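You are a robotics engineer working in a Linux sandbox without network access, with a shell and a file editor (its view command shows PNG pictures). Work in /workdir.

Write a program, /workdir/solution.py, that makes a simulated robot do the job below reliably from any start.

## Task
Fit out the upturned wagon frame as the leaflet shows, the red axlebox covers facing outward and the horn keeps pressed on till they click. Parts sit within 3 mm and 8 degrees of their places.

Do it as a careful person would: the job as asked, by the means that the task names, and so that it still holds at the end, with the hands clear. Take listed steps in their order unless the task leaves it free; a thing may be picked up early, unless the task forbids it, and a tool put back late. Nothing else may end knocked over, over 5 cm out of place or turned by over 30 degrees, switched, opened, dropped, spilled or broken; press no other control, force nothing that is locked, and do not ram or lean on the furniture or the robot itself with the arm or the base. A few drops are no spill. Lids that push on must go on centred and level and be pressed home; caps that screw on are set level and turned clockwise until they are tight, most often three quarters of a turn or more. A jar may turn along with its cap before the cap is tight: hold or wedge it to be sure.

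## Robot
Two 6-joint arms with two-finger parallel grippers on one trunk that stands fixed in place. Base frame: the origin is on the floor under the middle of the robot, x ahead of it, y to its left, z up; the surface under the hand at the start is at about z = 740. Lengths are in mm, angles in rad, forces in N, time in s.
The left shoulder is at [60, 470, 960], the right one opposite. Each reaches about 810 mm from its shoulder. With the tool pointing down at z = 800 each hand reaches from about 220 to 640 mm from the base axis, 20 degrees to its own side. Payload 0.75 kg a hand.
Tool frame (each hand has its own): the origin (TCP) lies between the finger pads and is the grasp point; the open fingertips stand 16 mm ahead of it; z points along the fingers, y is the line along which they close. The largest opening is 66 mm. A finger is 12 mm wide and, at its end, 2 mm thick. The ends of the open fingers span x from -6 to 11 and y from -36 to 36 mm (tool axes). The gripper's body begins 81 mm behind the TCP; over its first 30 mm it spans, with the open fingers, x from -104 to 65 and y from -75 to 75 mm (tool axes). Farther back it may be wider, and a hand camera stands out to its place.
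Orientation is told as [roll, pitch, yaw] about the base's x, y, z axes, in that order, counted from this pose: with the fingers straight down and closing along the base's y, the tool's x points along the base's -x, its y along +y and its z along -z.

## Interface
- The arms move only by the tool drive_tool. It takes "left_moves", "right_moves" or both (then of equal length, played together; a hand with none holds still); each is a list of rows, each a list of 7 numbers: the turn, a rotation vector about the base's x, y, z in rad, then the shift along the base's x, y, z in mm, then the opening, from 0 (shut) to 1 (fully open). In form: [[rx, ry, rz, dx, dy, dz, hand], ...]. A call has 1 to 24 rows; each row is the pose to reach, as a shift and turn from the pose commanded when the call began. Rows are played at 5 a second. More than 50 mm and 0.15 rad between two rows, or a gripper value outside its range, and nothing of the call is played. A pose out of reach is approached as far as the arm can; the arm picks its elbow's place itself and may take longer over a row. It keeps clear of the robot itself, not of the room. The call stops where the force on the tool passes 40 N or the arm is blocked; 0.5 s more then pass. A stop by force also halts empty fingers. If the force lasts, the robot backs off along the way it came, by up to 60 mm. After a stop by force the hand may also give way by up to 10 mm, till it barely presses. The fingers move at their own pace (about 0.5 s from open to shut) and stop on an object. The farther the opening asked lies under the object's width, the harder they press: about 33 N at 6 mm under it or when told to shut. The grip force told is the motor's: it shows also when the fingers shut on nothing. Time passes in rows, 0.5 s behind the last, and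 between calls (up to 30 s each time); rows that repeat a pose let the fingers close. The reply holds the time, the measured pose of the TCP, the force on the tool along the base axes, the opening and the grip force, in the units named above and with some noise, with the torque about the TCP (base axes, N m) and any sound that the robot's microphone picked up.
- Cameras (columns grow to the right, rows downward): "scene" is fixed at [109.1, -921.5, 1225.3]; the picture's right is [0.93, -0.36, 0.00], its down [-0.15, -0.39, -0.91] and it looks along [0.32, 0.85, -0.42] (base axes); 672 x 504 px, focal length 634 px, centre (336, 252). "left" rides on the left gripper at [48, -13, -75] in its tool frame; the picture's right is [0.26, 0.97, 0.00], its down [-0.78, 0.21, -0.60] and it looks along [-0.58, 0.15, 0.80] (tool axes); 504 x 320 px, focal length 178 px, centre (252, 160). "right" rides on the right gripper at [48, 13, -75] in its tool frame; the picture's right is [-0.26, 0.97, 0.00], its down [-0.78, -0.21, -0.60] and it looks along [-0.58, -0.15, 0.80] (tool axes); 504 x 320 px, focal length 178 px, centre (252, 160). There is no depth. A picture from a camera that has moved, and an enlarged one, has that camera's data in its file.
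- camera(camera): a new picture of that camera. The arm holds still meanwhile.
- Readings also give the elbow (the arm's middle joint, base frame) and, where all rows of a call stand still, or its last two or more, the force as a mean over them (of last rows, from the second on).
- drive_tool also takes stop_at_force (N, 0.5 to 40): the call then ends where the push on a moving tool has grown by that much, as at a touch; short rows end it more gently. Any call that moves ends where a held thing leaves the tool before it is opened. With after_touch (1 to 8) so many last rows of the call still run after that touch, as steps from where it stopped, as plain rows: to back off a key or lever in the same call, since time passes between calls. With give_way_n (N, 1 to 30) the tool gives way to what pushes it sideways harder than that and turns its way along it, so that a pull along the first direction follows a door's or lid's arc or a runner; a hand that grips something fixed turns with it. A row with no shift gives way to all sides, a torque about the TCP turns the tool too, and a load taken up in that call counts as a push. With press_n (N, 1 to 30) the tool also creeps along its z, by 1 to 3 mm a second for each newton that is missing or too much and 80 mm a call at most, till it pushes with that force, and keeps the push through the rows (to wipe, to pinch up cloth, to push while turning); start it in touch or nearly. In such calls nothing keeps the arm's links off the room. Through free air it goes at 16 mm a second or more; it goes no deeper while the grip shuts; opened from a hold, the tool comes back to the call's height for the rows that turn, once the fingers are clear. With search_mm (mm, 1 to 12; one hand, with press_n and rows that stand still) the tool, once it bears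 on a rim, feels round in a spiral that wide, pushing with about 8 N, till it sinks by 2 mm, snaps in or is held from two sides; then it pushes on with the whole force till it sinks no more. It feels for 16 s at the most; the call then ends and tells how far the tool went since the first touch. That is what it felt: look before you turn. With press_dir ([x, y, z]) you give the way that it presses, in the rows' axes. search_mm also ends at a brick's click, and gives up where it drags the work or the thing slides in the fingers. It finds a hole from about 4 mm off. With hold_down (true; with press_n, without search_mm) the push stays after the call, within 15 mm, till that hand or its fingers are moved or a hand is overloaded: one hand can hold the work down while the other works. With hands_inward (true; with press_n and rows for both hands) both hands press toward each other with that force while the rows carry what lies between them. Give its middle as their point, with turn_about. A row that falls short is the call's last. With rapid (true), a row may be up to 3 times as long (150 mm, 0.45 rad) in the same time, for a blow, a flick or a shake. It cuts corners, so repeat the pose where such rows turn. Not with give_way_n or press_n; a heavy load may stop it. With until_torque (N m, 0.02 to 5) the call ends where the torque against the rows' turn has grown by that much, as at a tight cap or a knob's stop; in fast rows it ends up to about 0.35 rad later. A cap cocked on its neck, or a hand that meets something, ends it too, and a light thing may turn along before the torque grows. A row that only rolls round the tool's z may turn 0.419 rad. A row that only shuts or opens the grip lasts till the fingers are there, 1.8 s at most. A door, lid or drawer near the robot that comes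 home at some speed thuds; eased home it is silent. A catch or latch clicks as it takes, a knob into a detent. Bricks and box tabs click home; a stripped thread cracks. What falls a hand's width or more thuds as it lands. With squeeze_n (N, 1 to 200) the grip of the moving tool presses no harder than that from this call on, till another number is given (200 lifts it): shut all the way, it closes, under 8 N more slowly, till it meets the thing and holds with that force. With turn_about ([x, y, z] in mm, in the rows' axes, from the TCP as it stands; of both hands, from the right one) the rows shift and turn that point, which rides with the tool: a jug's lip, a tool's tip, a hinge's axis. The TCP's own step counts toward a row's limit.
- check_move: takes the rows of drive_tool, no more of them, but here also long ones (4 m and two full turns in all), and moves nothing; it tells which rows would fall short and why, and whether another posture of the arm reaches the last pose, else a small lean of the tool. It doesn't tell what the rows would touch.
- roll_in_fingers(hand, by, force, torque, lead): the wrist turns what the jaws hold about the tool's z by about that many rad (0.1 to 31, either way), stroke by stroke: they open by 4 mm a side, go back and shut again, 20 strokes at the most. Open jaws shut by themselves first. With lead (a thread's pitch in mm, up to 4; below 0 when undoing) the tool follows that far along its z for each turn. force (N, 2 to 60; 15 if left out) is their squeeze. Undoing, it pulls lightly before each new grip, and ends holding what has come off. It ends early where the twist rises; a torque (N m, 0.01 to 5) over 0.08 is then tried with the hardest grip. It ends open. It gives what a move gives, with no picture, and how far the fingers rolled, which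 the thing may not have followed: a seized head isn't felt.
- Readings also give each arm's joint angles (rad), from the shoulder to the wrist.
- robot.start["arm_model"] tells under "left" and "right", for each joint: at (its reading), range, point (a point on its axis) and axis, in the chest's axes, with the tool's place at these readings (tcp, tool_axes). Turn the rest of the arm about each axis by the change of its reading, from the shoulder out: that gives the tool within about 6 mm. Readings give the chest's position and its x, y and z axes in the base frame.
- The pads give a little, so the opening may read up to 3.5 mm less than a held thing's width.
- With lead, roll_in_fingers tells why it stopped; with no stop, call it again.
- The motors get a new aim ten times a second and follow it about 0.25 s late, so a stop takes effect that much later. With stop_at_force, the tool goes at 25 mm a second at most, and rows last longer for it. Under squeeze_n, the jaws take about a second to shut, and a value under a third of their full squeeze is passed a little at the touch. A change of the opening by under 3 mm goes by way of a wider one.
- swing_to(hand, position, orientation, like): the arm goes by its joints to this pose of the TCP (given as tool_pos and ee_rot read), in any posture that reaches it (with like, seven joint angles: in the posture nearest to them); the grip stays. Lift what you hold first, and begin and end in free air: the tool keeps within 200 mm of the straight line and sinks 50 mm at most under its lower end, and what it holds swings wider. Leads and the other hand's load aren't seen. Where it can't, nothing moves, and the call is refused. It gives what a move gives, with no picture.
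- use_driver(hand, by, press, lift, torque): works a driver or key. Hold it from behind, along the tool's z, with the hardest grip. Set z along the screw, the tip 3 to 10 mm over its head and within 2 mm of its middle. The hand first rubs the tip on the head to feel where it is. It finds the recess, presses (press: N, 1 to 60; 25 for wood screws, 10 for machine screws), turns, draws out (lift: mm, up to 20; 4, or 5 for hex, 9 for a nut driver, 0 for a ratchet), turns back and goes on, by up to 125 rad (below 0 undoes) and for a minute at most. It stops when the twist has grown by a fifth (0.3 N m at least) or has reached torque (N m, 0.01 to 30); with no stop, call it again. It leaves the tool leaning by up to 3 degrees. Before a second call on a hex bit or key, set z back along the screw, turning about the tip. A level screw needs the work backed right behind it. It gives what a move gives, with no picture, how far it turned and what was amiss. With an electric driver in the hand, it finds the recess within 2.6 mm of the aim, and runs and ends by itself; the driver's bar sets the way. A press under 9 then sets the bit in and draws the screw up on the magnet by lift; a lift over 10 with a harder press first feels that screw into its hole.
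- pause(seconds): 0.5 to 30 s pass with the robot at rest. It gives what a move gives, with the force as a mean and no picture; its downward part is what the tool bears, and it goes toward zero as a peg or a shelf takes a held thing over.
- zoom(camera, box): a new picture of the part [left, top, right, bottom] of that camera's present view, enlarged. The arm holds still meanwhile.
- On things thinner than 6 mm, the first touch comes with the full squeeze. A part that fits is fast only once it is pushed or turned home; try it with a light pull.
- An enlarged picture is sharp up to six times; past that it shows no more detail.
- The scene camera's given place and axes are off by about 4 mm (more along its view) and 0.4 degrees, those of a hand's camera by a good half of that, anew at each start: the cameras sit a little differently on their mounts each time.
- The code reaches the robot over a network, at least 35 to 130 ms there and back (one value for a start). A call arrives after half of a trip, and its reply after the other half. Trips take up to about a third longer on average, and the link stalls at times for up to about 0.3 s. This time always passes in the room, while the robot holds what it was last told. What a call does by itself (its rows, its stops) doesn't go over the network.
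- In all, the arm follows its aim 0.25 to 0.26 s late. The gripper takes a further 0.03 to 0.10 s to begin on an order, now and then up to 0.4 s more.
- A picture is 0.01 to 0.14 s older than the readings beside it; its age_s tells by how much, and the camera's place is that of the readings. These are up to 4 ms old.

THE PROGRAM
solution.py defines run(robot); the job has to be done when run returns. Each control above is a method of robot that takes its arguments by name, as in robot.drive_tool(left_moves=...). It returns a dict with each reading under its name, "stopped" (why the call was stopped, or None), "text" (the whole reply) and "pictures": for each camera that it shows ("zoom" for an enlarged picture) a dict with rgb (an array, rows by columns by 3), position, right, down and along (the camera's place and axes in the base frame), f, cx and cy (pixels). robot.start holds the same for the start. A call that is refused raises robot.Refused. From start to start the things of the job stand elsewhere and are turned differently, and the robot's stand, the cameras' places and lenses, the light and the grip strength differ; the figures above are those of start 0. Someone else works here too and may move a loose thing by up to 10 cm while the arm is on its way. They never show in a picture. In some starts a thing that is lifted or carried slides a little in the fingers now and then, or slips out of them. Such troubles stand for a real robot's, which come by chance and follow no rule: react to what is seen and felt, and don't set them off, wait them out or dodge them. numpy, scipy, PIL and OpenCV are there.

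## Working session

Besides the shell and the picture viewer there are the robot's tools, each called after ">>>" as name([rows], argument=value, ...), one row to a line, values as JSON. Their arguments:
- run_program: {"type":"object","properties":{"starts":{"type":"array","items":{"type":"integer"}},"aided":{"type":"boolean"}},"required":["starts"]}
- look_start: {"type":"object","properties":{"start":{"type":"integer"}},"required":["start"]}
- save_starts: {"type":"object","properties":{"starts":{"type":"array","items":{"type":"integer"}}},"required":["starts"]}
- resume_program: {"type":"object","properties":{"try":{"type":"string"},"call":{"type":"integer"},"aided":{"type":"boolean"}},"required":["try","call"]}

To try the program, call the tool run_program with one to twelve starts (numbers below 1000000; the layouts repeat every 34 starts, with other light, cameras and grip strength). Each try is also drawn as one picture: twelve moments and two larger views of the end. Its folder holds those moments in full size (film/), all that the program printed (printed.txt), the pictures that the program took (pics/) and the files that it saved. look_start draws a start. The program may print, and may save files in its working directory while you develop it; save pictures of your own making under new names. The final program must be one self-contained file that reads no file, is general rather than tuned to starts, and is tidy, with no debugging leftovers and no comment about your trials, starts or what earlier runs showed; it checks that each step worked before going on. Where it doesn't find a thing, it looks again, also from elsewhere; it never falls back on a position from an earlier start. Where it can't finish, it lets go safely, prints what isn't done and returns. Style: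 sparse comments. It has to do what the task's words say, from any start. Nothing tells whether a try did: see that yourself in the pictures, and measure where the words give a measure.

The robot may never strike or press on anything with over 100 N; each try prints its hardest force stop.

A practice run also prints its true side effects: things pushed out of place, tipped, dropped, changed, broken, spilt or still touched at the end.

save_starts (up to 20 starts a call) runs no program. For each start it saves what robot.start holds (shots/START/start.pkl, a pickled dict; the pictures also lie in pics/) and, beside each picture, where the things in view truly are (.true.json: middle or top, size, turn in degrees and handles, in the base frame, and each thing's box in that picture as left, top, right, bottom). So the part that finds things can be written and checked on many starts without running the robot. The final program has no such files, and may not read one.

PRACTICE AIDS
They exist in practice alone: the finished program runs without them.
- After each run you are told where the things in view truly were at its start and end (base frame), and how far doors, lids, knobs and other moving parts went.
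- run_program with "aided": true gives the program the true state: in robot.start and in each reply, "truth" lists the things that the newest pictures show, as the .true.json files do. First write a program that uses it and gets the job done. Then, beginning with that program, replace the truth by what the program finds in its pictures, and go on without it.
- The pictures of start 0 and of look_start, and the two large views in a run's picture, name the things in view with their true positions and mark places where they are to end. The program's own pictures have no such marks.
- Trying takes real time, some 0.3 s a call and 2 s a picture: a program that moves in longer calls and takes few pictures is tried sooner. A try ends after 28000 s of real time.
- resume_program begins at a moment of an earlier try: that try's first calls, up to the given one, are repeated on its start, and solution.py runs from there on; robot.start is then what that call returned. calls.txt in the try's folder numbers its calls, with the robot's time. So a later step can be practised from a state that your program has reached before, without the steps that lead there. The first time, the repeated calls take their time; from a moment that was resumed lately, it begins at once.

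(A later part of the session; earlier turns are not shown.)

```bash
cd /workdir; cat src/a_geom.py src/b_parts.py
```

```text
import copy
import itertools
from functools import cached_property

import cv2
import numpy as np
from scipy import ndimage
from scipy.optimize import least_squares, nnls
from scipy.spatial import ConvexHull
from scipy.spatial.transform import Rotation

# ---------------------------------------------------------------- poses

X, Y, Z = np.eye(3)
DEG = np.pi / 180
norm = np.linalg.norm
RANDOM = np.random.default_rng(0)


def unit(v):
    return v / np.maximum(norm(v, axis=-1, keepdims=True), 1e-12)


def rot(vector):
    return cv2.Rodrigues(np.asarray(vector, float))[0]


def rotvec(R):
    return Rotation.from_matrix(R).as_rotvec()


def pose(p=(0, 0, 0), R=np.eye(3)):
    T = np.eye(4)
    T[:3, :3], T[:3, 3] = R, p
    return T


def inv(T):
    return pose(-T[:3, :3].T @ T[:3, 3], T[:3, :3].T)


def at(T, points):
    return np.asarray(points, float) @ T[:3, :3].T + T[:3, 3]


def shifted(T, by):
    return pose(T[:3, 3] + by, T[:3, :3])


def moved(T, step):
    """T shifted by step[:3] and turned about its own origin by step[3:]."""
    return pose(T[:3, 3] + step[:3], rot(step[3:]) @ T[:3, :3])


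def step_to(A, B):
    return np.r_[B[:3, 3] - A[:3, 3], rotvec(B[:3, :3] @ A[:3, :3].T)]


def wrap(a):
    return (a + np.pi) % (2 * np.pi) - np.pi


def heading(v):
    return np.arctan2(v[1], v[0])


def angle(a, b):
    return np.arccos(np.clip(unit(a) @ unit(b), -1, 1))


# ---------------------------------------------------------------- shapes

def box(x, y, z):
    return np.array(list(itertools.product(x, y, z)), float)


def circle(r, z, n=32):
    a = np.arange(n) * 2 * np.pi / n
    return np.c_[r * np.cos(a), r * np.sin(a), np.full(n, z)]


def lathe(*profile, n=32):
    return np.vstack([circle(r, z, n) for r, z in profile])


def crossing(low, high, eye, rays):
    """The indices of the rays that pass through a box."""
    rays = np.where(np.abs(rays) < 1e-9, 1e-9, rays)
    a, b = (low - eye) / rays, (high - eye) / rays
    return np.flatnonzero(np.minimum(a, b).max(1) <= np.maximum(a, b).min(1))


class Solid:
    """The convex hull of some points."""

    def __init__(self, points, paint):
        hull = ConvexHull(points)
        self.paint = paint
        self.corners = points[hull.vertices]
        self.low, self.high = points.min(0), points.max(0)
        self.planes = hull.equations[np.unique(np.round(hull.equations, 4) + 0.0, axis=0, return_index=True)[1]]
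        self.faces = points[hull.simplices]
        self.edges = []
        for i, (corners, neighbours) in enumerate(zip(hull.simplices, hull.neighbors)):
            for k, j in enumerate(neighbours):
                n1, n2 = hull.equations[[i, j], :3]
                if i < j and n1 @ n2 < 0.99999:
                    self.edges.append((*points[np.delete(corners, k)], n1, n2))

    def distance(self, points):
        return (points @ self.planes[:, :3].T + self.planes[:, 3]).max(1)

    def entry(self, eye, rays, grow=0.0):
        """Where along each ray the solid begins, in ray lengths; inf for a miss."""
        out = np.full(len(rays), np.inf)
        near = crossing(self.low - grow, self.high + grow, eye, rays)
        if len(near):
            speed = rays[near] @ self.planes[:, :3].T
            speed[np.abs(speed) < 1e-9] = 1e-9
            t = (grow - self.planes[:, 3] - self.planes[:, :3] @ eye) / speed
            first = np.where(speed < 0, t, -np.inf).max(1)
            last = np.where(speed > 0, t, np.inf).min(1)
            out[near] = np.where((first < last) & (last > 0), first, np.inf)
        return out


class Shape:
    """Convex solids, with points along all edges that a camera may see."""

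    def __init__(self, solids, loops=(), spacing=0.5):
        self.solids = [Solid(np.asarray(points, float), paint) for points, paint in solids]
        self.corners = np.vstack([s.corners for s in self.solids])
        self.hull = self.corners[ConvexHull(self.corners).vertices]
        self.low, self.high = self.hull.min(0), self.hull.max(0)
        self.bounds = box(*zip(self.low, self.high))
        edges = [(*e, k) for k, s in enumerate(self.solids) for e in s.edges]
        edges += [(a, b, n, n, -1) for loop, n in loops for a, b in zip(loop, np.roll(loop, 1, 0))]
        a, b, n1, n2, owner = (np.array(column) for column in zip(*edges))
        count = np.ceil(norm(b - a, axis=1) / spacing).astype(int)
        e = np.repeat(np.arange(len(a)), count)
        part = np.concatenate([(np.arange(n) + 0.5) / n for n in count])
        P, along = a[e] + (b - a)[e] * part[:, None], unit(b - a)[e]
        keep = (owner[e] < 0) | ~self._seams(P, along, n1[e], n2[e], owner[e])
        e = e[keep]
        self.P, self.along, self.n1, self.n2, self.owner = P[keep], along[keep], n1[e], n2[e], owner[e]
        self.length = (norm(b - a, axis=1) / count)[e]
        self.round = ((self.n1 * self.n2).sum(1) > 0.94) & (self.owner >= 0)
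        self.rank = np.arange(len(e)) * 0.618034 % 1

    def _seams(self, P, along, n1, n2, owner):
        """Edge points that are buried, or where a face runs on flush in the same paint."""
        seam = np.zeros(len(P), bool)
        paints = np.array([s.paint for s in self.solids])[owner]
        for k, solid in enumerate(self.solids):
            near = np.flatnonzero((owner != k) & ((P > solid.low - 0.1) & (P < solid.high + 0.1)).all(1))
            seam[near] |= solid.distance(P[near] + 0.02 * unit(n1[near] + n2[near])) < 0
            for n, other in ((n1[near], n2[near]), (n2[near], n1[near])):
                on = np.cross(n, along[near])
                beyond = P[near] + 0.05 * on * np.sign((on * other).sum(1))[:, None]
                flush = (solid.distance(beyond - 0.01 * n) < 0) & (solid.distance(beyond + 0.01 * n) > 0)
                seam[near] |= flush & (paints[near] == solid.paint)
        return seam

    def outline(self, eye):
        """Edge points turned toward the eye: indices and places."""
        to_eye = eye - self.P
        f1, f2 = (to_eye * self.n1).sum(1) > 0, (to_eye * self.n2).sum(1) > 0
        i = np.flatnonzero(np.where(self.round, f1 != f2, f1 | f2))
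        return i, self.P[i]

    def hides(self, eye, points, grow=-0.03):
        hidden = np.zeros(len(points), bool)
        near = crossing(self.low - grow, self.high + grow, eye, points - eye)
        if len(near):
            rays = points[near] - eye
            first = np.min([solid.entry(eye, rays, grow) for solid in self.solids], 0)
            hidden[near] = first < 1 - 0.1 / norm(rays, axis=1)
        return hidden

    def skin(self, spacing):
        """Points all over the surface."""
        points = [self.corners]
        for a, b, c in np.vstack([solid.faces for solid in self.solids]):
            n = int(1.5 * max(norm(b - a), norm(c - a), norm(c - b)) / spacing) + 1
            i, j = np.triu_indices(n + 1)
            points.append(a + np.outer(i / n, b - a) + np.outer((j - i) / n, c - a))
        points = np.vstack(points)
        return points[np.unique(np.round(points / spacing), axis=0, return_index=True)[1]]

    def distance(self, points, reach=30.0):
        out = np.full(len(points), reach)
        for solid in self.solids:
            gap = norm(np.maximum(0, np.maximum(solid.low - points, points - solid.high)), axis=1)
            near = np.flatnonzero(gap < np.maximum(out, 1e-6))
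            if len(near):
                d = solid.distance(points[near])
                out[near] = np.minimum(out[near], np.where(gap[near] > 0, np.maximum(d, gap[near]), d))
        return out
# ---------------------------------------------------------------- the kit and the gripper, in mm

SIGNS = list(itertools.product((1, -1), repeat=2))
AXLE, SIDE, END = 65.0, 66.0, 125.0


def frame_shape():
    solids = [(box((-END, END), (-78, 78), (0, 6)), "wood"), (lathe((20.4, 6), (20.4, 15)), "grey")]
    loops = [(circle(16.4, 15.01), Z)]
    for s in (1, -1):
        solids += [(box((s * 113, s * END), (-78, 78), (6, 34)), "red"),
                   (box((-113, 113), (s * 59, s * 73), (6, 22)), "grey"),
                   (box((s * 24, s * 30), (-59, 59), (6, 15)), "grey"),
                   (box((s * END, s * 142), (-2, 2), (8, 22)), "black")]
    for s, t in SIGNS:
        seat = np.array([s * AXLE, t * SIDE, 0])
        solids.append((lathe((3.7, 22), (3.7, 28.8), (2.5, 30), n=20) + seat, "steel"))
        loops += [(circle(r, 0)[:, [2, 0, 1]] + [s * (END + 0.05), t * 44, 20], s * X) for r in (5.7, 9.2)]
        for k in (1, -1):
            horn = [box((k * 10.4, k * 18), (-2, 2), (22, 65.5)), box((k * 11.6, k * 16.8), (-0.8, 0.8), (68,))]
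            stay = [box((k * 18, k * 36.1), (-1.55, 1.55), (22,)), box((k * 18,), (-1.55, 1.55), (52,))]
            solids += [(np.vstack(horn) + seat, "grey"), (np.vstack(stay) + seat, "grey")]
    return Shape(solids, loops, spacing=1.0)


def axlebox_shape():
    solids = [(box((-3.35, 3.35), (-8, 8), (-10, -1.2)), "bronze"),
              (box((-5.55, 5.55), (6.2, 8), (-1.2, 10)), "bronze"),
              (lathe((6.4, 8), (6.4, 9.6), (5.7, 10.6))[:, [0, 2, 1]] + Z, "red")]
    for s in (1, -1):
        cheek = [box((s * 3.35, s * 10), (-8, 8), (-10, 6.4)), box((s * 5.55, s * 10), (-8, 8), (10,))]
        solids.append((np.vstack(cheek), "bronze"))
    for s, t in SIGNS:
        lip = [box((s * 10, s * 13.5), (t * 2.45, t * 8), (-7.5, 10)), box((s * 10, s * 13.5), (t * 3.9, t * 8), (-10,))]
        solids.append((np.vstack(lip), "bronze"))
    return Shape(solids)


def wheelset_shape():
    solids, loops = [(lathe((6, -41.7), (6, 41.7)), "steel")], []
    for s in (1, -1):
        solids += [(lathe((31.3, s * 41.7), (31.3, s * 43.2), n=64), "steel"),
                   (lathe((29.2, s * 43.2), (28.4, s * 50.4), n=64), "wheel"),
                   (lathe((6, s * 50.4), (6, s * 56.4)), "steel"),
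                   (lathe((2.9, s * 56.4), (2.9, s * 70.8), n=20), "steel")]
        loops += [(circle(24.8, s * 41.69, 64), -s * Z), (circle(24.8, s * 50.41, 64), s * Z)]
    return Shape(solids, loops, spacing=1.0)


def finger_shape(side):
    def section(x, y, z):
        return box(x, np.array(y) * side, (z,))

    tip, neck = section((-1.6, 8.46), (0, 1.46), 16), section((-21.25, 18.82), (5.5, 26.1), -38)
    bulge = [section((-24, 27), (6, 28), -43), section((-29, 30), (7, 29), -52), section((-25, 25), (8, 29), -63)]
    return Shape([(np.vstack([tip, neck]), "black"), (np.vstack([neck, *bulge]), "black"),
                  (box((-22, 22), (8 * side, 29 * side), (-80, -63)), "black")], spacing=0.7)


FRAME = frame_shape()
SHAPES = {
    "buffer": Shape([(lathe((2.7, -27.5), (4, -26.2), (4, -12)), "steel"), (lathe((12, -12), (12, -10)), "black"),
                     (lathe((8.25, -10), (7.6, 10)), "black"), (lathe((5, 10), (5, 17.4)), "steel"),
                     (lathe((12, 17.4), (12, 19.5)), "steel")]),
    "cylinder": Shape([(lathe((14.5, -16), (16, -14.5), (16, 9), n=48), "black"),
                       (lathe((17.4, 9), (17.4, 11), n=48), "black"),
                       (lathe((15, 11), (15, 15), (2.5, 18)), "black"), (lathe((2.5, 18), (2.5, 26), n=20), "steel")]),
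    "spring": Shape([(lathe((5.2, -8.8), (5.7, -8), (5.7, 8), (5.2, 8.8), n=24), "blue")]),
    "axlebox": axlebox_shape(),
    "wheelset": wheelset_shape(),
    "keep": Shape([(box((-22, 22), (-6, 6), (-6, 6)), "black")]
                  + [(lathe((3.1, 6), (3.1, 7.2), (2.4, 8.1), n=6) + s * 14.4 * X, "steel") for s in (1, -1)]),
}
BOARD = Shape([(box((-150, 150), (-110, 110), (0, 10)), "wood")], spacing=2.0)
BOARD_TOP = Shape([(box((-148.5, 148.5), (-108.5, 108.5), (9.9, 10)), "wood")], spacing=20.0)
PEGS = Shape([(lathe((4.5, 10), (4.5, 18), n=8) + [x, 74.5, 0], "wood") for x in (55, -3.5, -62, -120.5)], spacing=4.0)
LEAFLET = Shape([(np.vstack([box((0, 230), (-212, 212), (0,)), box((147,), (-212, 212), (267,))]), "white")], spacing=20.0)
FINGERS = {side: finger_shape(side) for side in (1, -1)}
PALM = Shape([(box((-33, 33), (-76, 76), (-110, -79)), "black"), (box((-40, 26), (-28, 28), (-215, -110)), "black"),
              (box((33, 66), (-27, 27), (-98, -72)), "black"), (box((-114, -40), (-23, 23), (-150, -100)), "black")],
             spacing=4.0)


def places(kind):
    """Where the parts of a kind end, in the frame's axes."""
    if kind == "buffer":
        return [pose((s * (END + 12), t * 44, 20), rot(s * 90 * DEG * Y)) for s, t in SIGNS]
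    if kind == "cylinder":
        return [pose((0, 0, 22))]
    if kind == "wheelset":
        return [pose((s * AXLE, 0, 51.7), rot(90 * DEG * X)) for s in (1, -1)]
    height = {"spring": 31, "axlebox": 50, "keep": 67}[kind]
    return [pose((s * AXLE, t * SIDE, height), rot((t < 0) * np.pi * Z)) for s, t in SIGNS]


PLACES = {kind: places(kind) for kind in SHAPES}


def fingers_at(T, width):
    return [(shape, T @ pose(side * width / 2 * Y)) for side, shape in FINGERS.items()]


FINGER_SKINS = {side: np.vstack([fine[fine[:, 2] > -12], coarse[coarse[:, 2] <= -12]])
                for side, shape in FINGERS.items() for fine, coarse in [(shape.skin(2.5), shape.skin(5))]}
PALM_SKIN = PALM.skin(12)
SKINS = {kind: shape.skin(5) for kind, shape in SHAPES.items()}


def finger_skin(width):
    return np.vstack([skin + side * width / 2 * Y for side, skin in FINGER_SKINS.items()])
```

```bash
cd /workdir; cat src/d_arm.py src/g_bench.py
```

```text
# ---------------------------------------------------------------- arms

DOWN = np.diag([-1.0, 1.0, -1.0])
OPEN = 66.0
TRUNK = 215.0


class Trouble(Exception):
    """A step did not work out; the scene has to be looked at anew."""


def about_z(a):
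    c, s = np.cos(a), np.sin(a)
    return np.array([[c, -s, 0], [s, c, 0], [0, 0, 1]])


def about_y(a):
    c, s = np.cos(a), np.sin(a)
    return np.array([[c, 0, s], [0, 1, 0], [-s, 0, c]])


class Arm:
    """One arm. Poses are true ones: the readings corrected by the joints' offsets."""

    LOW = np.array([-2.9, -1.7, 0.0, -2.9, 0.3, -2.9])
    HIGH = np.array([2.9, 1.17, 3.0, 2.9, 2.1, 2.9])

    def __init__(self, robot, name):
        self.robot, self.name = robot, name
        self.side = 1 if name == "left" else -1
        model = robot.start["arm_model"][name]
        joints = np.array([model["point"][i] for i in (1, 3, 5)] + [model["tcp"]])
        self.shoulder = joints[0] + np.round(robot.start["chest position"])
        self.upper, self.fore, self.hand = norm(np.diff(joints, axis=0), axis=1)
        self.crank = model["at"][3] - angle(joints[1] - joints[0], joints[2] - joints[1])
        self.offsets = np.zeros(6)
        self.opening = OPEN
        self.gains = np.ones(3)
        self.load = None
        self.note(robot.start)
        self.aim = self.q.copy()
        self.synced = False
        self.lens = robot.start["pictures"][name]
        self.mount = self.told_mount = inv(self.T) @ camera_pose(self.lens)
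        self.told_shift = np.zeros(3)

    def forward(self, q):
        R = about_z(q[0])
        p = self.shoulder + R @ about_y(q[1] + self.crank)[:, 2] * self.upper
        R = R @ about_y(q[1] + q[2])
        p = p + R[:, 2] * self.fore
        R = R @ about_z(q[3]) @ about_y(q[4]) @ about_z(q[5])
        return pose(p + R[:, 2] * self.hand, R)

    def wrist(self, T):
        return T[:3, 3] - T[:3, 2] * self.hand - self.shoulder

    def joints(self, T):
        w = self.wrist(T)
        bend = np.arccos(np.clip((w @ w - self.upper ** 2 - self.fore ** 2) / (2 * self.upper * self.fore), -1, 1))
        lift = (np.arctan2(norm(w[:2]), w[2])
                - np.arctan2(self.fore * np.sin(bend), self.upper + self.fore * np.cos(bend)))
        M = (about_z(heading(w)) @ about_y(lift + bend)).T @ T[:3, :3]
        return np.array([heading(w), lift - self.crank, bend + self.crank,
                         heading(M[:, 2]), np.arccos(np.clip(M[2, 2], -1, 1)), np.arctan2(M[2, 1], -M[2, 0])])

    def reaches(self, T, spare=0.0):
        wrist = self.wrist(T)
        if norm(wrist) > self.upper + self.fore - 10 - spare or wrist[0] + self.shoulder[0] < TRUNK:
            return False
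        q = self.joints(T) - self.offsets
        margin = spare * np.array([0, 0.003, 0, 0.01, 0.005, 0.01])
        return bool(((q > self.LOW + margin) & (q < self.HIGH - margin)).all())

    def strain(self, poses):
        """How awkward each of many poses is."""
        stretch = norm(poses[:, :3, 3] - poses[:, :3, 2] * self.hand - self.shoulder, axis=1)
        spare, tilt = self.upper + self.fore - 10 - stretch, np.arccos(np.clip(-poses[:, 2, 2], -1, 1))
        cost = (np.maximum(80 - spare, 0) / 40) ** 2 + (np.maximum(300 - stretch, 0) / 80) ** 2 + (tilt / (40 * DEG)) ** 2
        return np.where((spare > 2) & (tilt < 62 * DEG), cost, np.inf)

    def drawn_in(self, T):
        """The pose, shifted toward the shoulder if it lies too far out."""
        w = self.wrist(T)
        limit = np.sqrt(max((self.upper + self.fore - 20) ** 2 - w[2] ** 2, 1))
        return shifted(T, -unit(w * [1, 1, 0]) * max(norm(w[:2]) - limit, 0))

    @property
    def T(self):
        return self.forward(self.q + self.offsets)

    def note(self, reply):
        R = Rotation.from_euler("xyz", reply[self.name + "_ee_rot"]).as_matrix() @ DOWN
        self.q = self.joints(pose(reply[self.name + "_tool_pos"], R))
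        self.width = reply[self.name + "_gripper_width"]
        self.force = np.array(reply[self.name + "_ft_force"])
        self.reply = reply

    def lead(self, q, way):
        """What to add to the joints' aims for the arm's weight and for friction along the way they turn."""
        elbow = self.upper * np.sin(q[1] + self.crank)
        wrist = self.fore * np.sin(q[1] + q[2])
        tool = self.hand * (about_y(q[1] + q[2]) @ about_z(q[3]) @ about_y(q[4]))[0, 2]
        sag = 1e-5 * np.array([0, 4.3 * elbow + 3.9 * wrist + 1.3 * tool, 2.6 * wrist + tool, 0, 0, 0])
        friction = 0.53 * np.abs(sag) + [0.002, 0.005, 0.005, 0.003, 0.003, 0.002]
        return way * friction - sag

    def play(self, aims, **options):
        """Sends the joints through these aims."""
        if not self.synced:
            self.sync()
        queue = []
        for p, q in zip([self.aim] + aims, aims):
            step = step_to(self.forward(p), self.forward(q))
            queue += list(np.linspace(p, q, 2 + int(max(norm(step[:3]) / 42, norm(step[3:]) / 0.13)))[1:])
        while queue:
            batch, queue = queue[:24], queue[24:]
            steps = [step_to(self.forward(self.aim), self.forward(q)) for q in batch]
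            rows = [[*s[3:].tolist(), *s[:3].tolist(), float(self.opening / OPEN)] for s in steps]
            self.note(self.robot.drive_tool(**{self.name + "_moves": rows}, **options))
            self.aim = batch[-1]
            if self.reply["stopped"] or any("out of reach" in key for key in self.reply):
                self.synced = False
                raise Trouble(f"{self.name} arm: {self.reply['stopped'] or 'out of reach'}")

    def sync(self):
        """Makes the commanded pose a known one, as it is not after a stop."""
        self.aim = self.q + self.lead(self.q, 0)
        T = self.forward(self.aim)
        turn = Rotation.from_matrix(T[:3, :3] @ DOWN).as_euler("xyz")
        self.note(self.robot.swing_to(hand=self.name, position=T[:3, 3].tolist(), orientation=turn.tolist()))
        self.synced = True

    def path(self, start, goal, mm=20.0, degrees=5.0):
        """Joint angles along a straight line; the last joint turns the way its limits allow."""
        first, last = self.joints(start)[5], self.joints(goal)[5]
        a, b = start[:3, 2], goal[:3, 2]
        step = np.r_[goal[:3, 3] - start[:3, 3], unit(np.cross(a, b)) * angle(a, b)]
        roll = last - first - wrap(heading(self.wrist(goal)) - heading(self.wrist(start)))
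        n = int(max(norm(step[:3]) / mm, np.hypot(angle(a, b), roll) / (degrees * DEG))) + 1
        return [np.r_[self.joints(moved(start, step * t))[:5], first + (last - first) * t] - self.offsets
                for t in np.arange(1, n + 1) / n]

    def follow(self, path, **options):
        self.play([q + self.lead(q, np.clip((q - p) / 0.001, -1, 1)) for p, q in zip([self.q] + path, path)], **options)

    def line(self, goal, mm=20.0, degrees=5.0, **options):
        self.follow(self.path(self.T, goal, mm, degrees), **options)

    def nudge(self, shift, mm=4.0):
        """Shifts the commanded pose. Any turn of it would scatter the tool by a millimetre."""
        start, n = self.forward(self.aim), int(norm(shift) / mm) + 1
        self.play([self.joints(shifted(start, shift * (i + 1) / n)) for i in range(n)])

    def course(self, goal, way):
        """The directions in which the three big joints carry the tool as it goes this way, and the slant
        that keeps all three of them turning."""
        q = self.joints(goal)
        levers = unit(np.array([self.wrist(self.forward(q + 1e-4 * e)) - self.wrist(goal) for e in np.eye(6)[:3]])).T
        shares = np.linalg.solve(levers, way)
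        levers *= np.where(shares > [0.02, -0.1, -0.1], 1, -1)
        slanted = levers @ np.maximum(abs(shares), (0.16, 0.45, 0.45))
        return levers, slanted / (slanted @ way) - way

    def creep(self, goal, way, gain=0.7, most=15.0):
        """A step toward the goal in which no joint turns back against its friction. Gives its length along the way."""
        levers, miss = self.course(goal, way)[0], (goal - self.T)[:3, 3]
        wanted = way * np.clip(miss @ way, 0, most) + np.clip(gain * (miss - way * (miss @ way)), -3.5, 3.5)
        step = levers @ nnls(levers, wanted)[0]
        self.nudge(step)
        return step @ way

    def glide(self, goal, way, length=14.0):
        """Comes in on the goal with the play of all joints taken up. Tells how far beside it the tool ends."""
        slant = self.course(goal, way)[1]
        gate, next_ = (self.joints(shifted(goal, -way * (length - d) - slant * (min(length, 16) - d))) for d in (0, 1))
        turning = np.clip((next_ - gate) / 0.0002, -1, 1)
        run_up = gate - turning * [0.006, 0.016, 0.016, 0.004, 0.02, 0]
        self.follow(self.path(self.T, self.forward(run_up)) + list(np.linspace(run_up, gate, 5)[1:] - self.offsets))
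        for left in (24, 14, 9, 5, 2, 0):
            if left < length - 2:
                self.creep(shifted(goal, -way * left - slant * min(0.85 * left, 14)), way, 0.75)
        miss = (self.T - goal)[:3, 3]
        trace("glided", miss @ about_z(heading(self.wrist(goal))), norm(self.wrist(goal)))
        return norm(np.cross(miss, way))

    def jaws(self, opening, rows=2, **options):
        self.opening = min(opening, OPEN)
        if not self.synced:
            self.sync()
        self.play([self.aim] * rows, **options)

    def rest(self, seconds=0.5):
        self.note(self.robot.pause(seconds=seconds))
        return self.forward(self.q)

    def camera(self, T=None):
        """The hand camera's geometry with the tool at T."""
        return View(self.lens, (self.T if T is None else T) @ self.mount)

    def look(self, pixel=None, zoom=1.0):
        """A picture, enlarged about the pixel if one is given."""
        if pixel is None:
            picture = self.robot.camera(camera=self.name)["pictures"][self.name]
        else:
            size = np.array(self.lens["rgb"].shape[1::-1])
            half = size / zoom / 2
            middle = np.clip(pixel, half, size - half)
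            corners = np.round(np.r_[middle - half, middle + half]).astype(int)
            picture = self.robot.zoom(camera=self.name, box=corners.tolist())["pictures"]["zoom"]
        view = self.view(picture)
        self.q = view.q
        return view

    def view(self, picture):
        q = self.joints(shifted(camera_pose(picture), -self.told_shift) @ inv(self.told_mount))
        T = self.forward(q + self.offsets)
        view = View(picture, T @ self.mount, fingers_at(T, self.width), self.gains)
        view.source, view.q = picture, q
        return view

    def look_at(self, point, span):
        """A picture that shows about span mm around the point."""
        camera = self.camera()
        depth = (point - camera.eye) @ camera.T[:3, 2]
        zoom = camera.size[1] / camera.f * depth ** 2 / norm(point - camera.eye) / span
        return self.look(camera.project(point), np.clip(zoom, 1, 6))
# ---------------------------------------------------------------- what is known of the bench

class Part:
    def __init__(self, kind, T):
        self.kind, self.T, self.shape = kind, T, SHAPES[kind]
        self.bias = 0.0  # how much higher than it stands the nearest arm sees it

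    @property
    def middle(self):
        return self.T[:3, 3]


class Bench:
    def __init__(self):
        self.frame = self.leaflet = self.outline = None
        self.boards = {}
        self.parts = []
        self.fitted = set()

    def wagon(self, frame=None):
        frame = self.frame if frame is None else frame
        if frame is None:
            return []
        return [(FRAME, frame)] + [(SHAPES[kind], frame @ PLACES[kind][i]) for kind, i in self.fitted]

    def wooden(self):
        return [(BOARD, T) for T in self.boards.values()]

    def fixtures(self):
        pegs = [(PEGS, self.boards["right"])] if "right" in self.boards else []
        return self.wooden() + pegs + ([] if self.leaflet is None else [(LEAFLET, self.leaflet)])

    def loose(self, without=None):
        return [(part.shape, part.T) for part in self.parts if part is not without]

    def things(self, without=None):
        return self.wagon() + self.fixtures() + self.loose(without)

    def off_boards(self, points):
        """The distance from the nearest board, below 0 on one."""
        gaps = [(abs(at(inv(T), points)[..., :2]) - BOARD.high[:2]).max(-1) for T in self.boards.values()]
        return np.min(gaps + [np.full(points.shape[:-1], 500.0)], 0)

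    def height(self, points):
        return TABLE + BOARD.high[2] * (self.off_boards(points) < 0)

    def inside(self, points):
        """The distance from the table's edge."""
        return -(points[..., :2] @ self.outline[:, :2].T + self.outline[:, 2]).max(-1)

    def add(self, kind, T):
        part = Part(kind, T)
        points = at(T, SKINS[kind])
        ground = np.where(self.off_boards(points) < -1.5, self.height(points), TABLE)
        gap = (points[:, 2] - ground).min()
        if abs(gap) < 4.5:
            part.T, part.bias = shifted(T, -gap * Z), gap
        self.parts.append(part)
        return part

    def missing(self, kind):
        known = [k for k, _ in self.fitted] + [part.kind for part in self.parts]
        return len(PLACES[kind]) - known.count(kind)


def clearance(points, things, reach=20.0):
    least = reach
    low, high = points.min(0) - reach, points.max(0) + reach
    for shape, T in things:
        corners = at(T, shape.bounds)
        first, last = corners.min(0), corners.max(0)
        if (first < high).all() and (last > low).all():
            near = points[((points > first - reach) & (points < last + reach)).all(1)]
            if len(near):
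                least = min(least, shape.distance(at(inv(T), near), max(least, 0.1)).min())
    return least


def gap(points, things, reach=20.0):
    """The clearance from things and from the table."""
    return min(clearance(points, things, reach), points[:, 2].min() - TABLE)
```

```bash
cd /workdir; cat src/h_worker.py src/i_grips.py src/j_handler.py
```

```text
# ---------------------------------------------------------------- moving about and looking

SPANS = {"spring": 50, "axlebox": 65, "keep": 80, "cylinder": 80, "buffer": 85, "wheelset": 180}


class Scout:
    """Moves the arms through free air and keeps the picture of the bench up to date."""

    def __init__(self, robot):
        self.robot = robot
        self.arms = [Arm(robot, "left"), Arm(robot, "right")]
        self.bench = Bench()

    def room(self, arm, T, things):
        load = [at(arm.load.T, SKINS[arm.load.kind])] if arm.load else []
        return gap(at(T, np.vstack([PALM_SKIN, finger_skin(arm.width), *load])), things)

    def route(self, arm, goal):
        """The lowest way to the goal that stays clear of everything."""
        start, things = arm.T, self.bench.things()
        ends = [(T[:3, 3], self.room(arm, T, things) - 1.5) for T in (start, goal)]

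        def clear(q):
            T = arm.forward(q + arm.offsets)
            return self.room(arm, T, things) >= min(16, *(room + 0.15 * norm(T[:3, 3] - p) for p, room in ends))

        for height in (0, 70, 100, 130, 170, 220, 280):
            back = max(height - 170, 0) * X
            stops = [start] + [arm.drawn_in(shifted(T, (TABLE + height - T[2, 3]) * Z - back))
                               for T in (start, goal) if T[2, 3] < TABLE + height] + [goal]
            legs = [arm.path(a, b, 32, 7) for a, b in zip(stops, stops[1:])]
            if all(clear(q) for leg in legs for q in leg):
                return [q for leg in legs for q in leg + leg[-1:]][:-1]
        raise Trouble(f"no clear way for the {arm.name} arm")

    def park(self, arm):
        home = pose((290, 540 * arm.side, 1000), DOWN)
        if norm(arm.T[:3, 3] - home[:3, 3]) > 50:
            arm.follow(self.route(arm, home))

    def go(self, arm, goal):
        for other in self.arms:
            if other is not arm:
                self.park(other)
        arm.follow(self.route(arm, goal))

    def facing(self, arm, point, distance, turn=0.0, lean=0.0, sway=0.0):
        """A pose from which the camera sees the point beside the fingertips."""
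        R = about_z(heading(point - arm.shoulder)) @ rot([sway * DEG, -lean * DEG, 0]) @ about_z(turn * DEG) @ DOWN
        return pose(point - R @ (arm.mount[:3, 3] + distance * unit(np.array([-0.25, 0.06 * arm.side, 1]))), R)

    def face(self, arm, point, distance, turn=0.0, lean=0.0):
        for more, tilt in sorted(itertools.product((0, 50, 100), range(-20, 65, 4)),
                                 key=lambda option: option[0] + abs(option[1] - lean)):
            T = self.facing(arm, point, distance + more, turn, tilt)
            if arm.reaches(T, 15) and self.room(arm, T, self.bench.things()) > 18:
                return self.go(arm, T)
        raise Trouble(f"the {arm.name} camera can't get there")

    def viewpoint(self, arm, point, distance, earlier=(), without=None):
        """A pose near the present one with a free sight of the point, well apart from earlier views."""
        options, things = [], self.bench.things(without)
        for more, turn, lean, sway in itertools.product((0, 50, 110), (0, 50, -50, 100, -100), (-12, 0, 15, 30, 45),
                                                        (0, 20, -20, 35, -35)):
            T = self.facing(arm, point, distance + more, turn, lean, sway)
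            if arm.reaches(T, 10):
                sight = at(T, arm.mount[:3, 3]) - point
                alike = sum(max(0, 42 * DEG - angle(sight, view.eye - point)) for view in earlier)
                options.append((6 * alike + 2 * angle(sight, Z) ** 2 + 0.4 * norm(arm.joints(T) - arm.q) + more / 50, T))
        marks, best = point + circle(7, 4, 6), (np.inf, None)
        for cost, T in sorted(options, key=lambda option: option[0]):
            if cost < best[0] and self.room(arm, T, things) > 15:
                eye = at(T, arm.mount[:3, 3])
                hidden = np.any([shape.hides(at(inv(place), eye), at(inv(place), marks)) for shape, place in things], 0)
                best = min(best, (cost + 3 * hidden.mean(), T), key=lambda option: option[0])
        if best[1] is None:
            raise Trouble(f"the {arm.name} camera can't get there")
        return best[1]

    def sight_frame(self, arm):
        """Looks for the frame before the arm is calibrated."""
        for x, y, turn in ((490, 0, 40), (480, 140, 20), (480, -140, 60), (400, 0, 0), (580, 0, 40)):
            self.face(arm, np.array([x, y, TABLE]), 400, turn * arm.side, 20)
            picture = arm.look().source
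            arm.gains = white_balance(picture["rgb"])
            view = arm.view(picture)
            found = spot_frame([view], strewn(8000, (520, 0, TABLE), (230, 320, 10)), 1.0)
            if found.score > 0.6 and found.count > 350:
                return view, found
        raise Trouble("the wagon frame is not to be seen")

    def calibrate(self):
        """Finds the cameras' mounts and the joints' offsets from views of the frame."""
        sightings, targets = [], {}
        for arm in self.arms:
            first, found = self.sight_frame(arm)
            views, readings, fingers = [first], [], []
            for distance, turn, lean in ((260, 0, 25), (230, -70, 0), (300, 0, 0), (230, 75, 0), (300, 130, 0)):
                self.face(arm, found.T[:3, 3] + 30 * Z, distance, turn * arm.side, lean)
                readings.append(arm.rest(1.0))
                views.append(arm.look())
                if abs(turn) < 100:
                    fingers.append(arm.look(first.centre - [0, 10], 2.5))
            fit_told(arm, readings, views[1:])
            if fit_mount(arm, fingers).score < 0.75:
                raise Trouble(f"the {arm.name} fingers are not to be seen")
            if found.T[:3, 0] @ targets.setdefault("frame", found.T)[:3, 0] < 0:
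                found.T = found.T @ pose(R=about_z(np.pi))
            for k, old in enumerate(views):
                view = arm.view(old.source)
                guesses = scatter(np.array([targets["frame"] if k else found.T] * 300), 5, 1)
                sightings.append((arm, view, "frame", spot_frame([view], guesses, 0.5)))
                misses = fit_offsets(sightings, targets)
        if (misses > 15).sum() > 1 or max(abs(arm.offsets[0]) for arm in self.arms) > 4.5 * DEG:
            raise Trouble("the views of the frame don't agree")
        self.bench.frame = targets["frame"]
        return [sighting[:2] for sighting in sightings]

    def recalibrate(self, shots):
        """Refines the calibration with the boards, which lie at other reaches than the frame."""
        targets = {"frame": self.bench.frame, **self.bench.boards}
        for _ in range(2):
            sightings = []
            for arm, old in shots:
                view = arm.view(old.source)
                for name, shape in (("frame", FRAME), (arm.name, BOARD)):
                    if norm(view.eye - targets[name][:3, 3]) < 480:
                        found = fit(shape, targets[name], [view], prior=belief(3, 0.5), reaches=(4, 2))
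                        if found.score > 0.6 and found.count > 60:
                            sightings.append((arm, view, name, found))
            fit_offsets(sightings, targets)
        self.bench.frame, self.bench.boards = targets.pop("frame"), targets

    def sweep(self, arm, vary=0.0):
        """Pictures of this arm's half of the table: whole ones and enlarged ones."""
        whole, enlarged = [], []
        for x, y, lean in ((350, 120, 0), (455, 150, 0), (540, 180, 6), (600, 220, 20),
                           (600, 420, 20), (550, 420, 3), (455, 420, 0), (350, 400, 0)):
            dx, dy, turn = RANDOM.uniform(-1, 1, 3) * vary * (45, 60, 0.5)
            self.go(arm, arm.drawn_in(pose((x + dx, (y + dy) * arm.side, 1015), rot([0, -lean * DEG, turn]) @ DOWN)))
            whole.append(arm.look())
            enlarged += [arm.look((u, 0), 2) for u in (0, whole[0].size[0])]
        return [(arm, view) for view in whole], [(arm, view) for view in enlarged]

    def map_fixtures(self, whole):
        bench, views = self.bench, [view for _, view in whole]
        for arm in {arm for arm, _ in whole}:
            board = spot_board([view for by, view in whole if by is arm], arm.side)
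            if board is not None:
                bench.boards[arm.name] = board
        if bench.leaflet is None:
            bench.leaflet, bench.outline = spot_leaflet(views), table_outline(views)
        if bench.leaflet is None or len(bench.boards) < 2:
            raise Trouble("the boards or the leaflet are not to be seen")

    def nearest(self, point):
        return min(self.arms, key=lambda arm: norm(point - arm.shoulder) + 60 * arm.side)

    def inspect(self, kinds, T, arm=None):
        """Looks at a spot from two or more sides and notes the part that is there."""
        bench, point, views = self.bench, T[:3, 3], []
        arm = arm or self.nearest(point)
        span = max(SPANS[kind] for kind in kinds)
        others = bench.wagon() + bench.loose() + [(LEAFLET, bench.leaflet)]
        while len(views) < 4:
            self.go(arm, self.viewpoint(arm, point, 150 + 0.4 * span, views))
            views.append(arm.look_at(point, span))
            if len(views) < 2:
                continue
            if "wheelset" in kinds:
                kind, found = "wheelset", refit("wheelset", T, views[-2:], others, belief((4, 4, 2), (1, 1, 4)), 0.2)
            else:
                kind, found = locate(kinds, views[-2:], point, bench, others)
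            trace("inspect", kind, found.score, found.T[:3, 3], angle(found.T[:3, 2], Z) / DEG)
            if found.score > 0.55:
                return bench.add(kind, found.T)
            if kind is None and len(views) > 2:
                break
        return None

    def survey(self, arms, shots=None, vary=0.0):
        """Looks over the table for all parts whose place isn't known."""
        bench, whole, enlarged = self.bench, [], []
        for arm in arms:
            more = self.sweep(arm, vary)
            whole, enlarged = whole + more[0], enlarged + more[1]
        if shots:
            self.map_fixtures(whole)
            self.recalibrate(shots + whole)
        views = [arm.view(view.source) for arm, view in enlarged]
        for T in spot_wheelsets(views, bench) if bench.missing("wheelset") else ():
            if clearance(T[None, :3, 3], bench.loose()) > 5:
                self.inspect(("wheelset",), T)
        cells, votes = clues(views, bench)
        while True:
            spots = []
            for family, kinds in enumerate(FAMILIES):
                own = votes[..., family]
                for _ in range(sum(max(bench.missing(kind), 0) for kind in kinds)):
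                    if own.max() > 0.33:
                        near = norm(cells - cells.reshape(-1, 3)[own.argmax()], axis=2) < (15, 22, 32)[family]
                        blobs = ndimage.label(near & (own > 0.5 * own.max()))[0]
                        spots.append((cells[blobs == blobs.flat[own.argmax()]].mean(0), kinds))
                        own[near] = 0
            if not spots:
                return
            for point, kinds in sorted(spots, key=lambda spot: -spot[0][1]):
                if clearance(point[None], bench.loose()) > 2:
                    self.inspect(kinds, pose(point))
# ---------------------------------------------------------------- choosing grips

TIP = np.array([3.4, 0, 16])


class Grip:
    """The tool's pose on a part: the fingers close along an axis and reach past a point by some depth."""

    def __init__(self, point, closing, tilt, depth, width, cost=0.0):
        along = rot(tilt * DEG * closing) @ -Z
        R = np.c_[np.cross(closing, along), closing, along]
        self.T, self.width, self.cost = pose(point - R @ (TIP - depth * Z), R), width, cost
        self.point = np.array(point, float)


def spins(step, flips):
    return np.array([pose(R=about_z(a * DEG) @ rot(flip * DEG * X)) for a in range(0, 360, step) for flip in flips])


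ANY_TILT = range(-180, 180, 9)
GRIPS = {
    "spring": [Grip(0 * Z, Y, tilt, depth, 11.5, cost)
               for tilt in range(-90, 91, 9) for depth, cost in ((5, 0), (3, 0.5), (1.5, 1.5))],
    "cylinder": [Grip(z * Z, Y, tilt, 4.5, 32, cost) for tilt in ANY_TILT for z, cost in ((1, 0), (4, 0.4))],
    "axlebox": [Grip(1.3 * Y, s * closing, tilt, depth, width, cost) for closing, width in ((Y, 18.6), (X, 27))
                for s in (1, -1) for tilt in ANY_TILT for depth, cost in ((5.5, 0), (3, 0.8))],
    "keep": [Grip(z * Z, closing, tilt, depth, width, cost + more) for closing, width, more in ((Y, 12, 0), (X, 44, 1))
             for tilt in ANY_TILT for z, depth, cost in ((1, 4, 0), (1.5, 3, 0.5), (1, 1, 1.5), (0, 1.5, 1.5))],
    "buffer": [Grip(2 * Z, Y, s * (90 + tilt), 5, 16, (tilt / 15) ** 2) for s in (1, -1) for tilt in (-15, -8, 0, 8, 15)],
    "wheelset": [Grip(0 * Z, Y, 90 + tilt, 10, 12) for tilt in (-16, -8, 0, 8, 16)],
}
SYMMETRIES = {"spring": spins(15, (0, 180)), "cylinder": spins(15, (0,)), "axlebox": spins(360, (0,)),
              "keep": spins(180, (0,)), "buffer": spins(6, (0,)), "wheelset": spins(6, (0, 180))}
ROUND = ("spring", "cylinder", "buffer", "wheelset")


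def matched(kind, T, place):
    """The pose that fills the place and is turned least from T."""
    if kind in ROUND:
        axis = place[:3, 2] * (np.sign(place[:3, 2] @ T[:3, 2]) if kind in ("spring", "wheelset") else 1)
        return pose(place[:3, 3], rot(unit(np.cross(T[:3, 2], axis)) * angle(T[:3, 2], axis)) @ T[:3, :3])
    return max(place @ SYMMETRIES[kind], key=lambda option: option[:3, 0] @ T[:3, 0])


class Stand:
    """A pose of the tool at a part, and how far the fingers open there."""

    def __init__(self, cost=np.inf, T=None, opening=OPEN):
        self.cost, self.T, self.opening = cost, T, opening


class Plan:
    def __init__(self, cost=np.inf, arm=None, part=None, grip=None, pick=None, put=None):
        self.cost, self.arm, self.part, self.grip, self.pick, self.put = cost, arm, part, grip, pick, put


def best_stand(arm, poses, costs, widths, things, limit):
    best = Stand()
    for i in np.argsort(costs):
        if costs[i] >= min(best.cost, limit):
            break
        T = poses[i]
        if arm.reaches(T, 3) and arm.reaches(shifted(T, 40 * Z)) and gap(at(T, PALM_SKIN), things, 8) > 5:
            for slack, more in ((14, 0), (8, 0.4), (5, 1.5)):
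                room = gap(at(T, finger_skin(widths[i] + slack)), things, 4)
                cost = costs[i] + more + 0.5 * max(0, 2.9 - room) ** 2
                if room > 0.6 and cost < best.cost:
                    best = Stand(cost, T, widths[i] + slack)
                if room > 2.5:
                    break
    return best


def plan_move(arm, part, goals, bench, penalties=0.0, care=1.0, limit=25.0):
    """The best way for an arm to bring a part to one of the goals with a single grip."""
    starts, skews = part.T @ SYMMETRIES[part.kind], np.zeros(len(SYMMETRIES[part.kind]))
    if part.kind not in ROUND:
        skews = np.repeat([0, 13, -13, 26, -26], len(starts)) * DEG
        starts = pose(part.middle) @ turns(np.outer(skews, Z)) @ pose(-part.middle) @ np.tile(starts, (5, 1, 1))
    options, things = [], bench.things(part)
    for grip in GRIPS[part.kind]:
        picks, puts = starts @ grip.T, goals @ grip.T
        first = arm.strain(picks) + abs(skews) / (5 * DEG) + 3 * picks[:, 2, 1] ** 2
        second = care * arm.strain(puts) + penalties
        options.append((grip.cost + first.min() + second.min(), grip, picks, first, puts, second))
    best = Plan()
    for least, grip, picks, first, puts, second in sorted(options, key=lambda option: option[0]):
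        spare = min(best.cost, limit) - least
        if not spare > 0:
            break
        put = best_stand(arm, puts, second, np.full(len(puts), grip.width), things, second.min() + spare)
        pick = best_stand(arm, picks, first, grip.width + 28 * abs(skews), things,
                          first.min() + spare + second.min() - put.cost)
        if grip.cost + pick.cost + put.cost < best.cost:
            best = Plan(grip.cost + pick.cost + put.cost, arm, part, grip, pick, put)
    return best
# ---------------------------------------------------------------- handling parts

ENTRY = {"spring": 9, "cylinder": 9, "axlebox": 28, "wheelset": 19, "keep": 7, "buffer": 15.5}
HOVER = {"spring": 50, "cylinder": 25, "axlebox": 44, "wheelset": 36, "keep": 23, "buffer": 33}


class Handler(Scout):
    """Picks parts up and sets them down."""

    def reach_for(self, arm, goal, way):
        for _ in range(3):
            if arm.glide(shifted(goal, -14 * way), way, 10) < 1.5:
                break
        for left in (7, 2.5, 0.2):
            arm.creep(shifted(goal, -left * way), way)

    def pick(self, plan):
        arm, part, bench = plan.arm, plan.part, self.bench
        away = unit(Z - plan.pick.T[:3, 1] * plan.pick.T[2, 1])
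        self.go(arm, shifted(plan.pick.T, 32 * away + part.bias * Z))
        view = arm.look_at(part.middle, SPANS[part.kind])
        found = refit(part.kind, shifted(part.T, part.bias * Z), [view], bench.wagon() + bench.loose(part), belief((2, 2, 0.5), 1))
        trace("before pick", found.score, step_to(part.T, found.T)[:3], part.bias)
        if found.score < 0.45 or norm(found.T[:3, 3] - part.middle) > 6:
            raise Trouble(f"the {part.kind} has been moved")
        arm.jaws(plan.pick.opening)
        goal = shifted(plan.pick.T, found.T[:3, 3] - part.middle)
        self.reach_for(arm, goal, -away)
        trace("at pick", step_to(goal, arm.T)[:3], step_to(goal, arm.T)[3:] / DEG)
        off = (goal - arm.T)[:3, 3] @ arm.T[:3, :3] * [1, 0, 1]
        arm.jaws(0, 3)
        trace("width", arm.width, plan.grip.width, arm.reply[arm.name + "_gripper_force"])
        bench.parts.remove(part)
        if not -5 < arm.width - plan.grip.width < 4:
            raise Trouble(f"the fingers missed the {part.kind}")
        arm.load = Part(part.kind, shifted(inv(plan.grip.T), off))
        arm.line(shifted(arm.T, 40 * Z), 10)
        self.check_load(arm)

    def check_load(self, arm, view=None):
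        """Measures how the part sits in the fingers."""
        load = arm.load
        view = view or arm.look_at(at(arm.T, load.middle), SPANS[load.kind])
        T = arm.T @ load.T
        found = refit(load.kind, T, [view], self.bench.wagon(), belief((1.5, 0.4, 1), (1.5, 4, 1.5), arm.T[:3, :3]))
        step = step_to(load.T, inv(arm.T) @ found.T)
        trace("in hand", found.score, step[:3], step[3:] / DEG)
        if found.score < 0.35:
            raise Trouble(f"the {load.kind} is not seen in the fingers")
        load.T = inv(arm.T) @ found.T

    def check_frame(self, arm, views):
        """The frame as this arm sees it now."""
        bench = self.bench
        blockers = [(*thing, 0.5) for thing in bench.wagon()[1:] + bench.loose()]
        blockers += [(arm.load.shape, arm.T @ arm.load.T, 1.5)] if arm.load else []
        prior = belief((4, 4, 1.5), (0.3, 0.3, 2))
        found = fit(FRAME, bench.frame, views[:1], blockers, prior, (8, 5, 3), gap=5)
        found = fit(FRAME, found.T, views, blockers, prior, (4, 2), anchor=bench.frame, gap=5)
        step = step_to(bench.frame, found.T)
        trace("frame", found.score, step[:3], step[3:] / DEG)
        if found.score < 0.5:
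            raise Trouble("the frame has been moved")
        bench.frame = on_table(*found.T[:2, 3], heading(found.T[:, 0]))
        return found.T

    def aim(self, arm, place, planned):
        """The tool's pose that puts its load in the place, from new pictures."""
        load = arm.load
        between = (at(arm.T, load.middle) + at(self.bench.frame, place[:3, 3])) / 2
        views = [arm.look(), arm.look_at(between, SPANS[load.kind] + 15)]
        frame = self.check_frame(arm, views)
        self.check_load(arm, views[1])
        return matched(load.kind, planned @ load.T, frame @ place) @ inv(load.T)

    def line_up(self, arm, place, planned, way):
        """Brings the load to the mouth of its place. Gives the tool's final pose."""
        kind = arm.load.kind
        goal, mouth = self.aim(arm, place, planned), ENTRY[kind] + 2
        for attempt in range(5):
            for _ in range(3):
                if arm.glide(shifted(goal, -mouth * way), way, HOVER[kind] - mouth) < 0.9 + 0.15 * attempt:
                    break
            goal = self.aim(arm, place, arm.T)
            miss = step_to(arm.T @ arm.load.T, goal @ arm.load.T)
            trace("lined up", miss[:3], miss[3:] / DEG)
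            if norm(np.cross(miss[:3], way)) < 1.1 + 0.15 * attempt and norm(miss[3:]) < (2.5 + 0.5 * attempt) * DEG:
                return goal
        raise Trouble(f"the {kind} can't be lined up")
```

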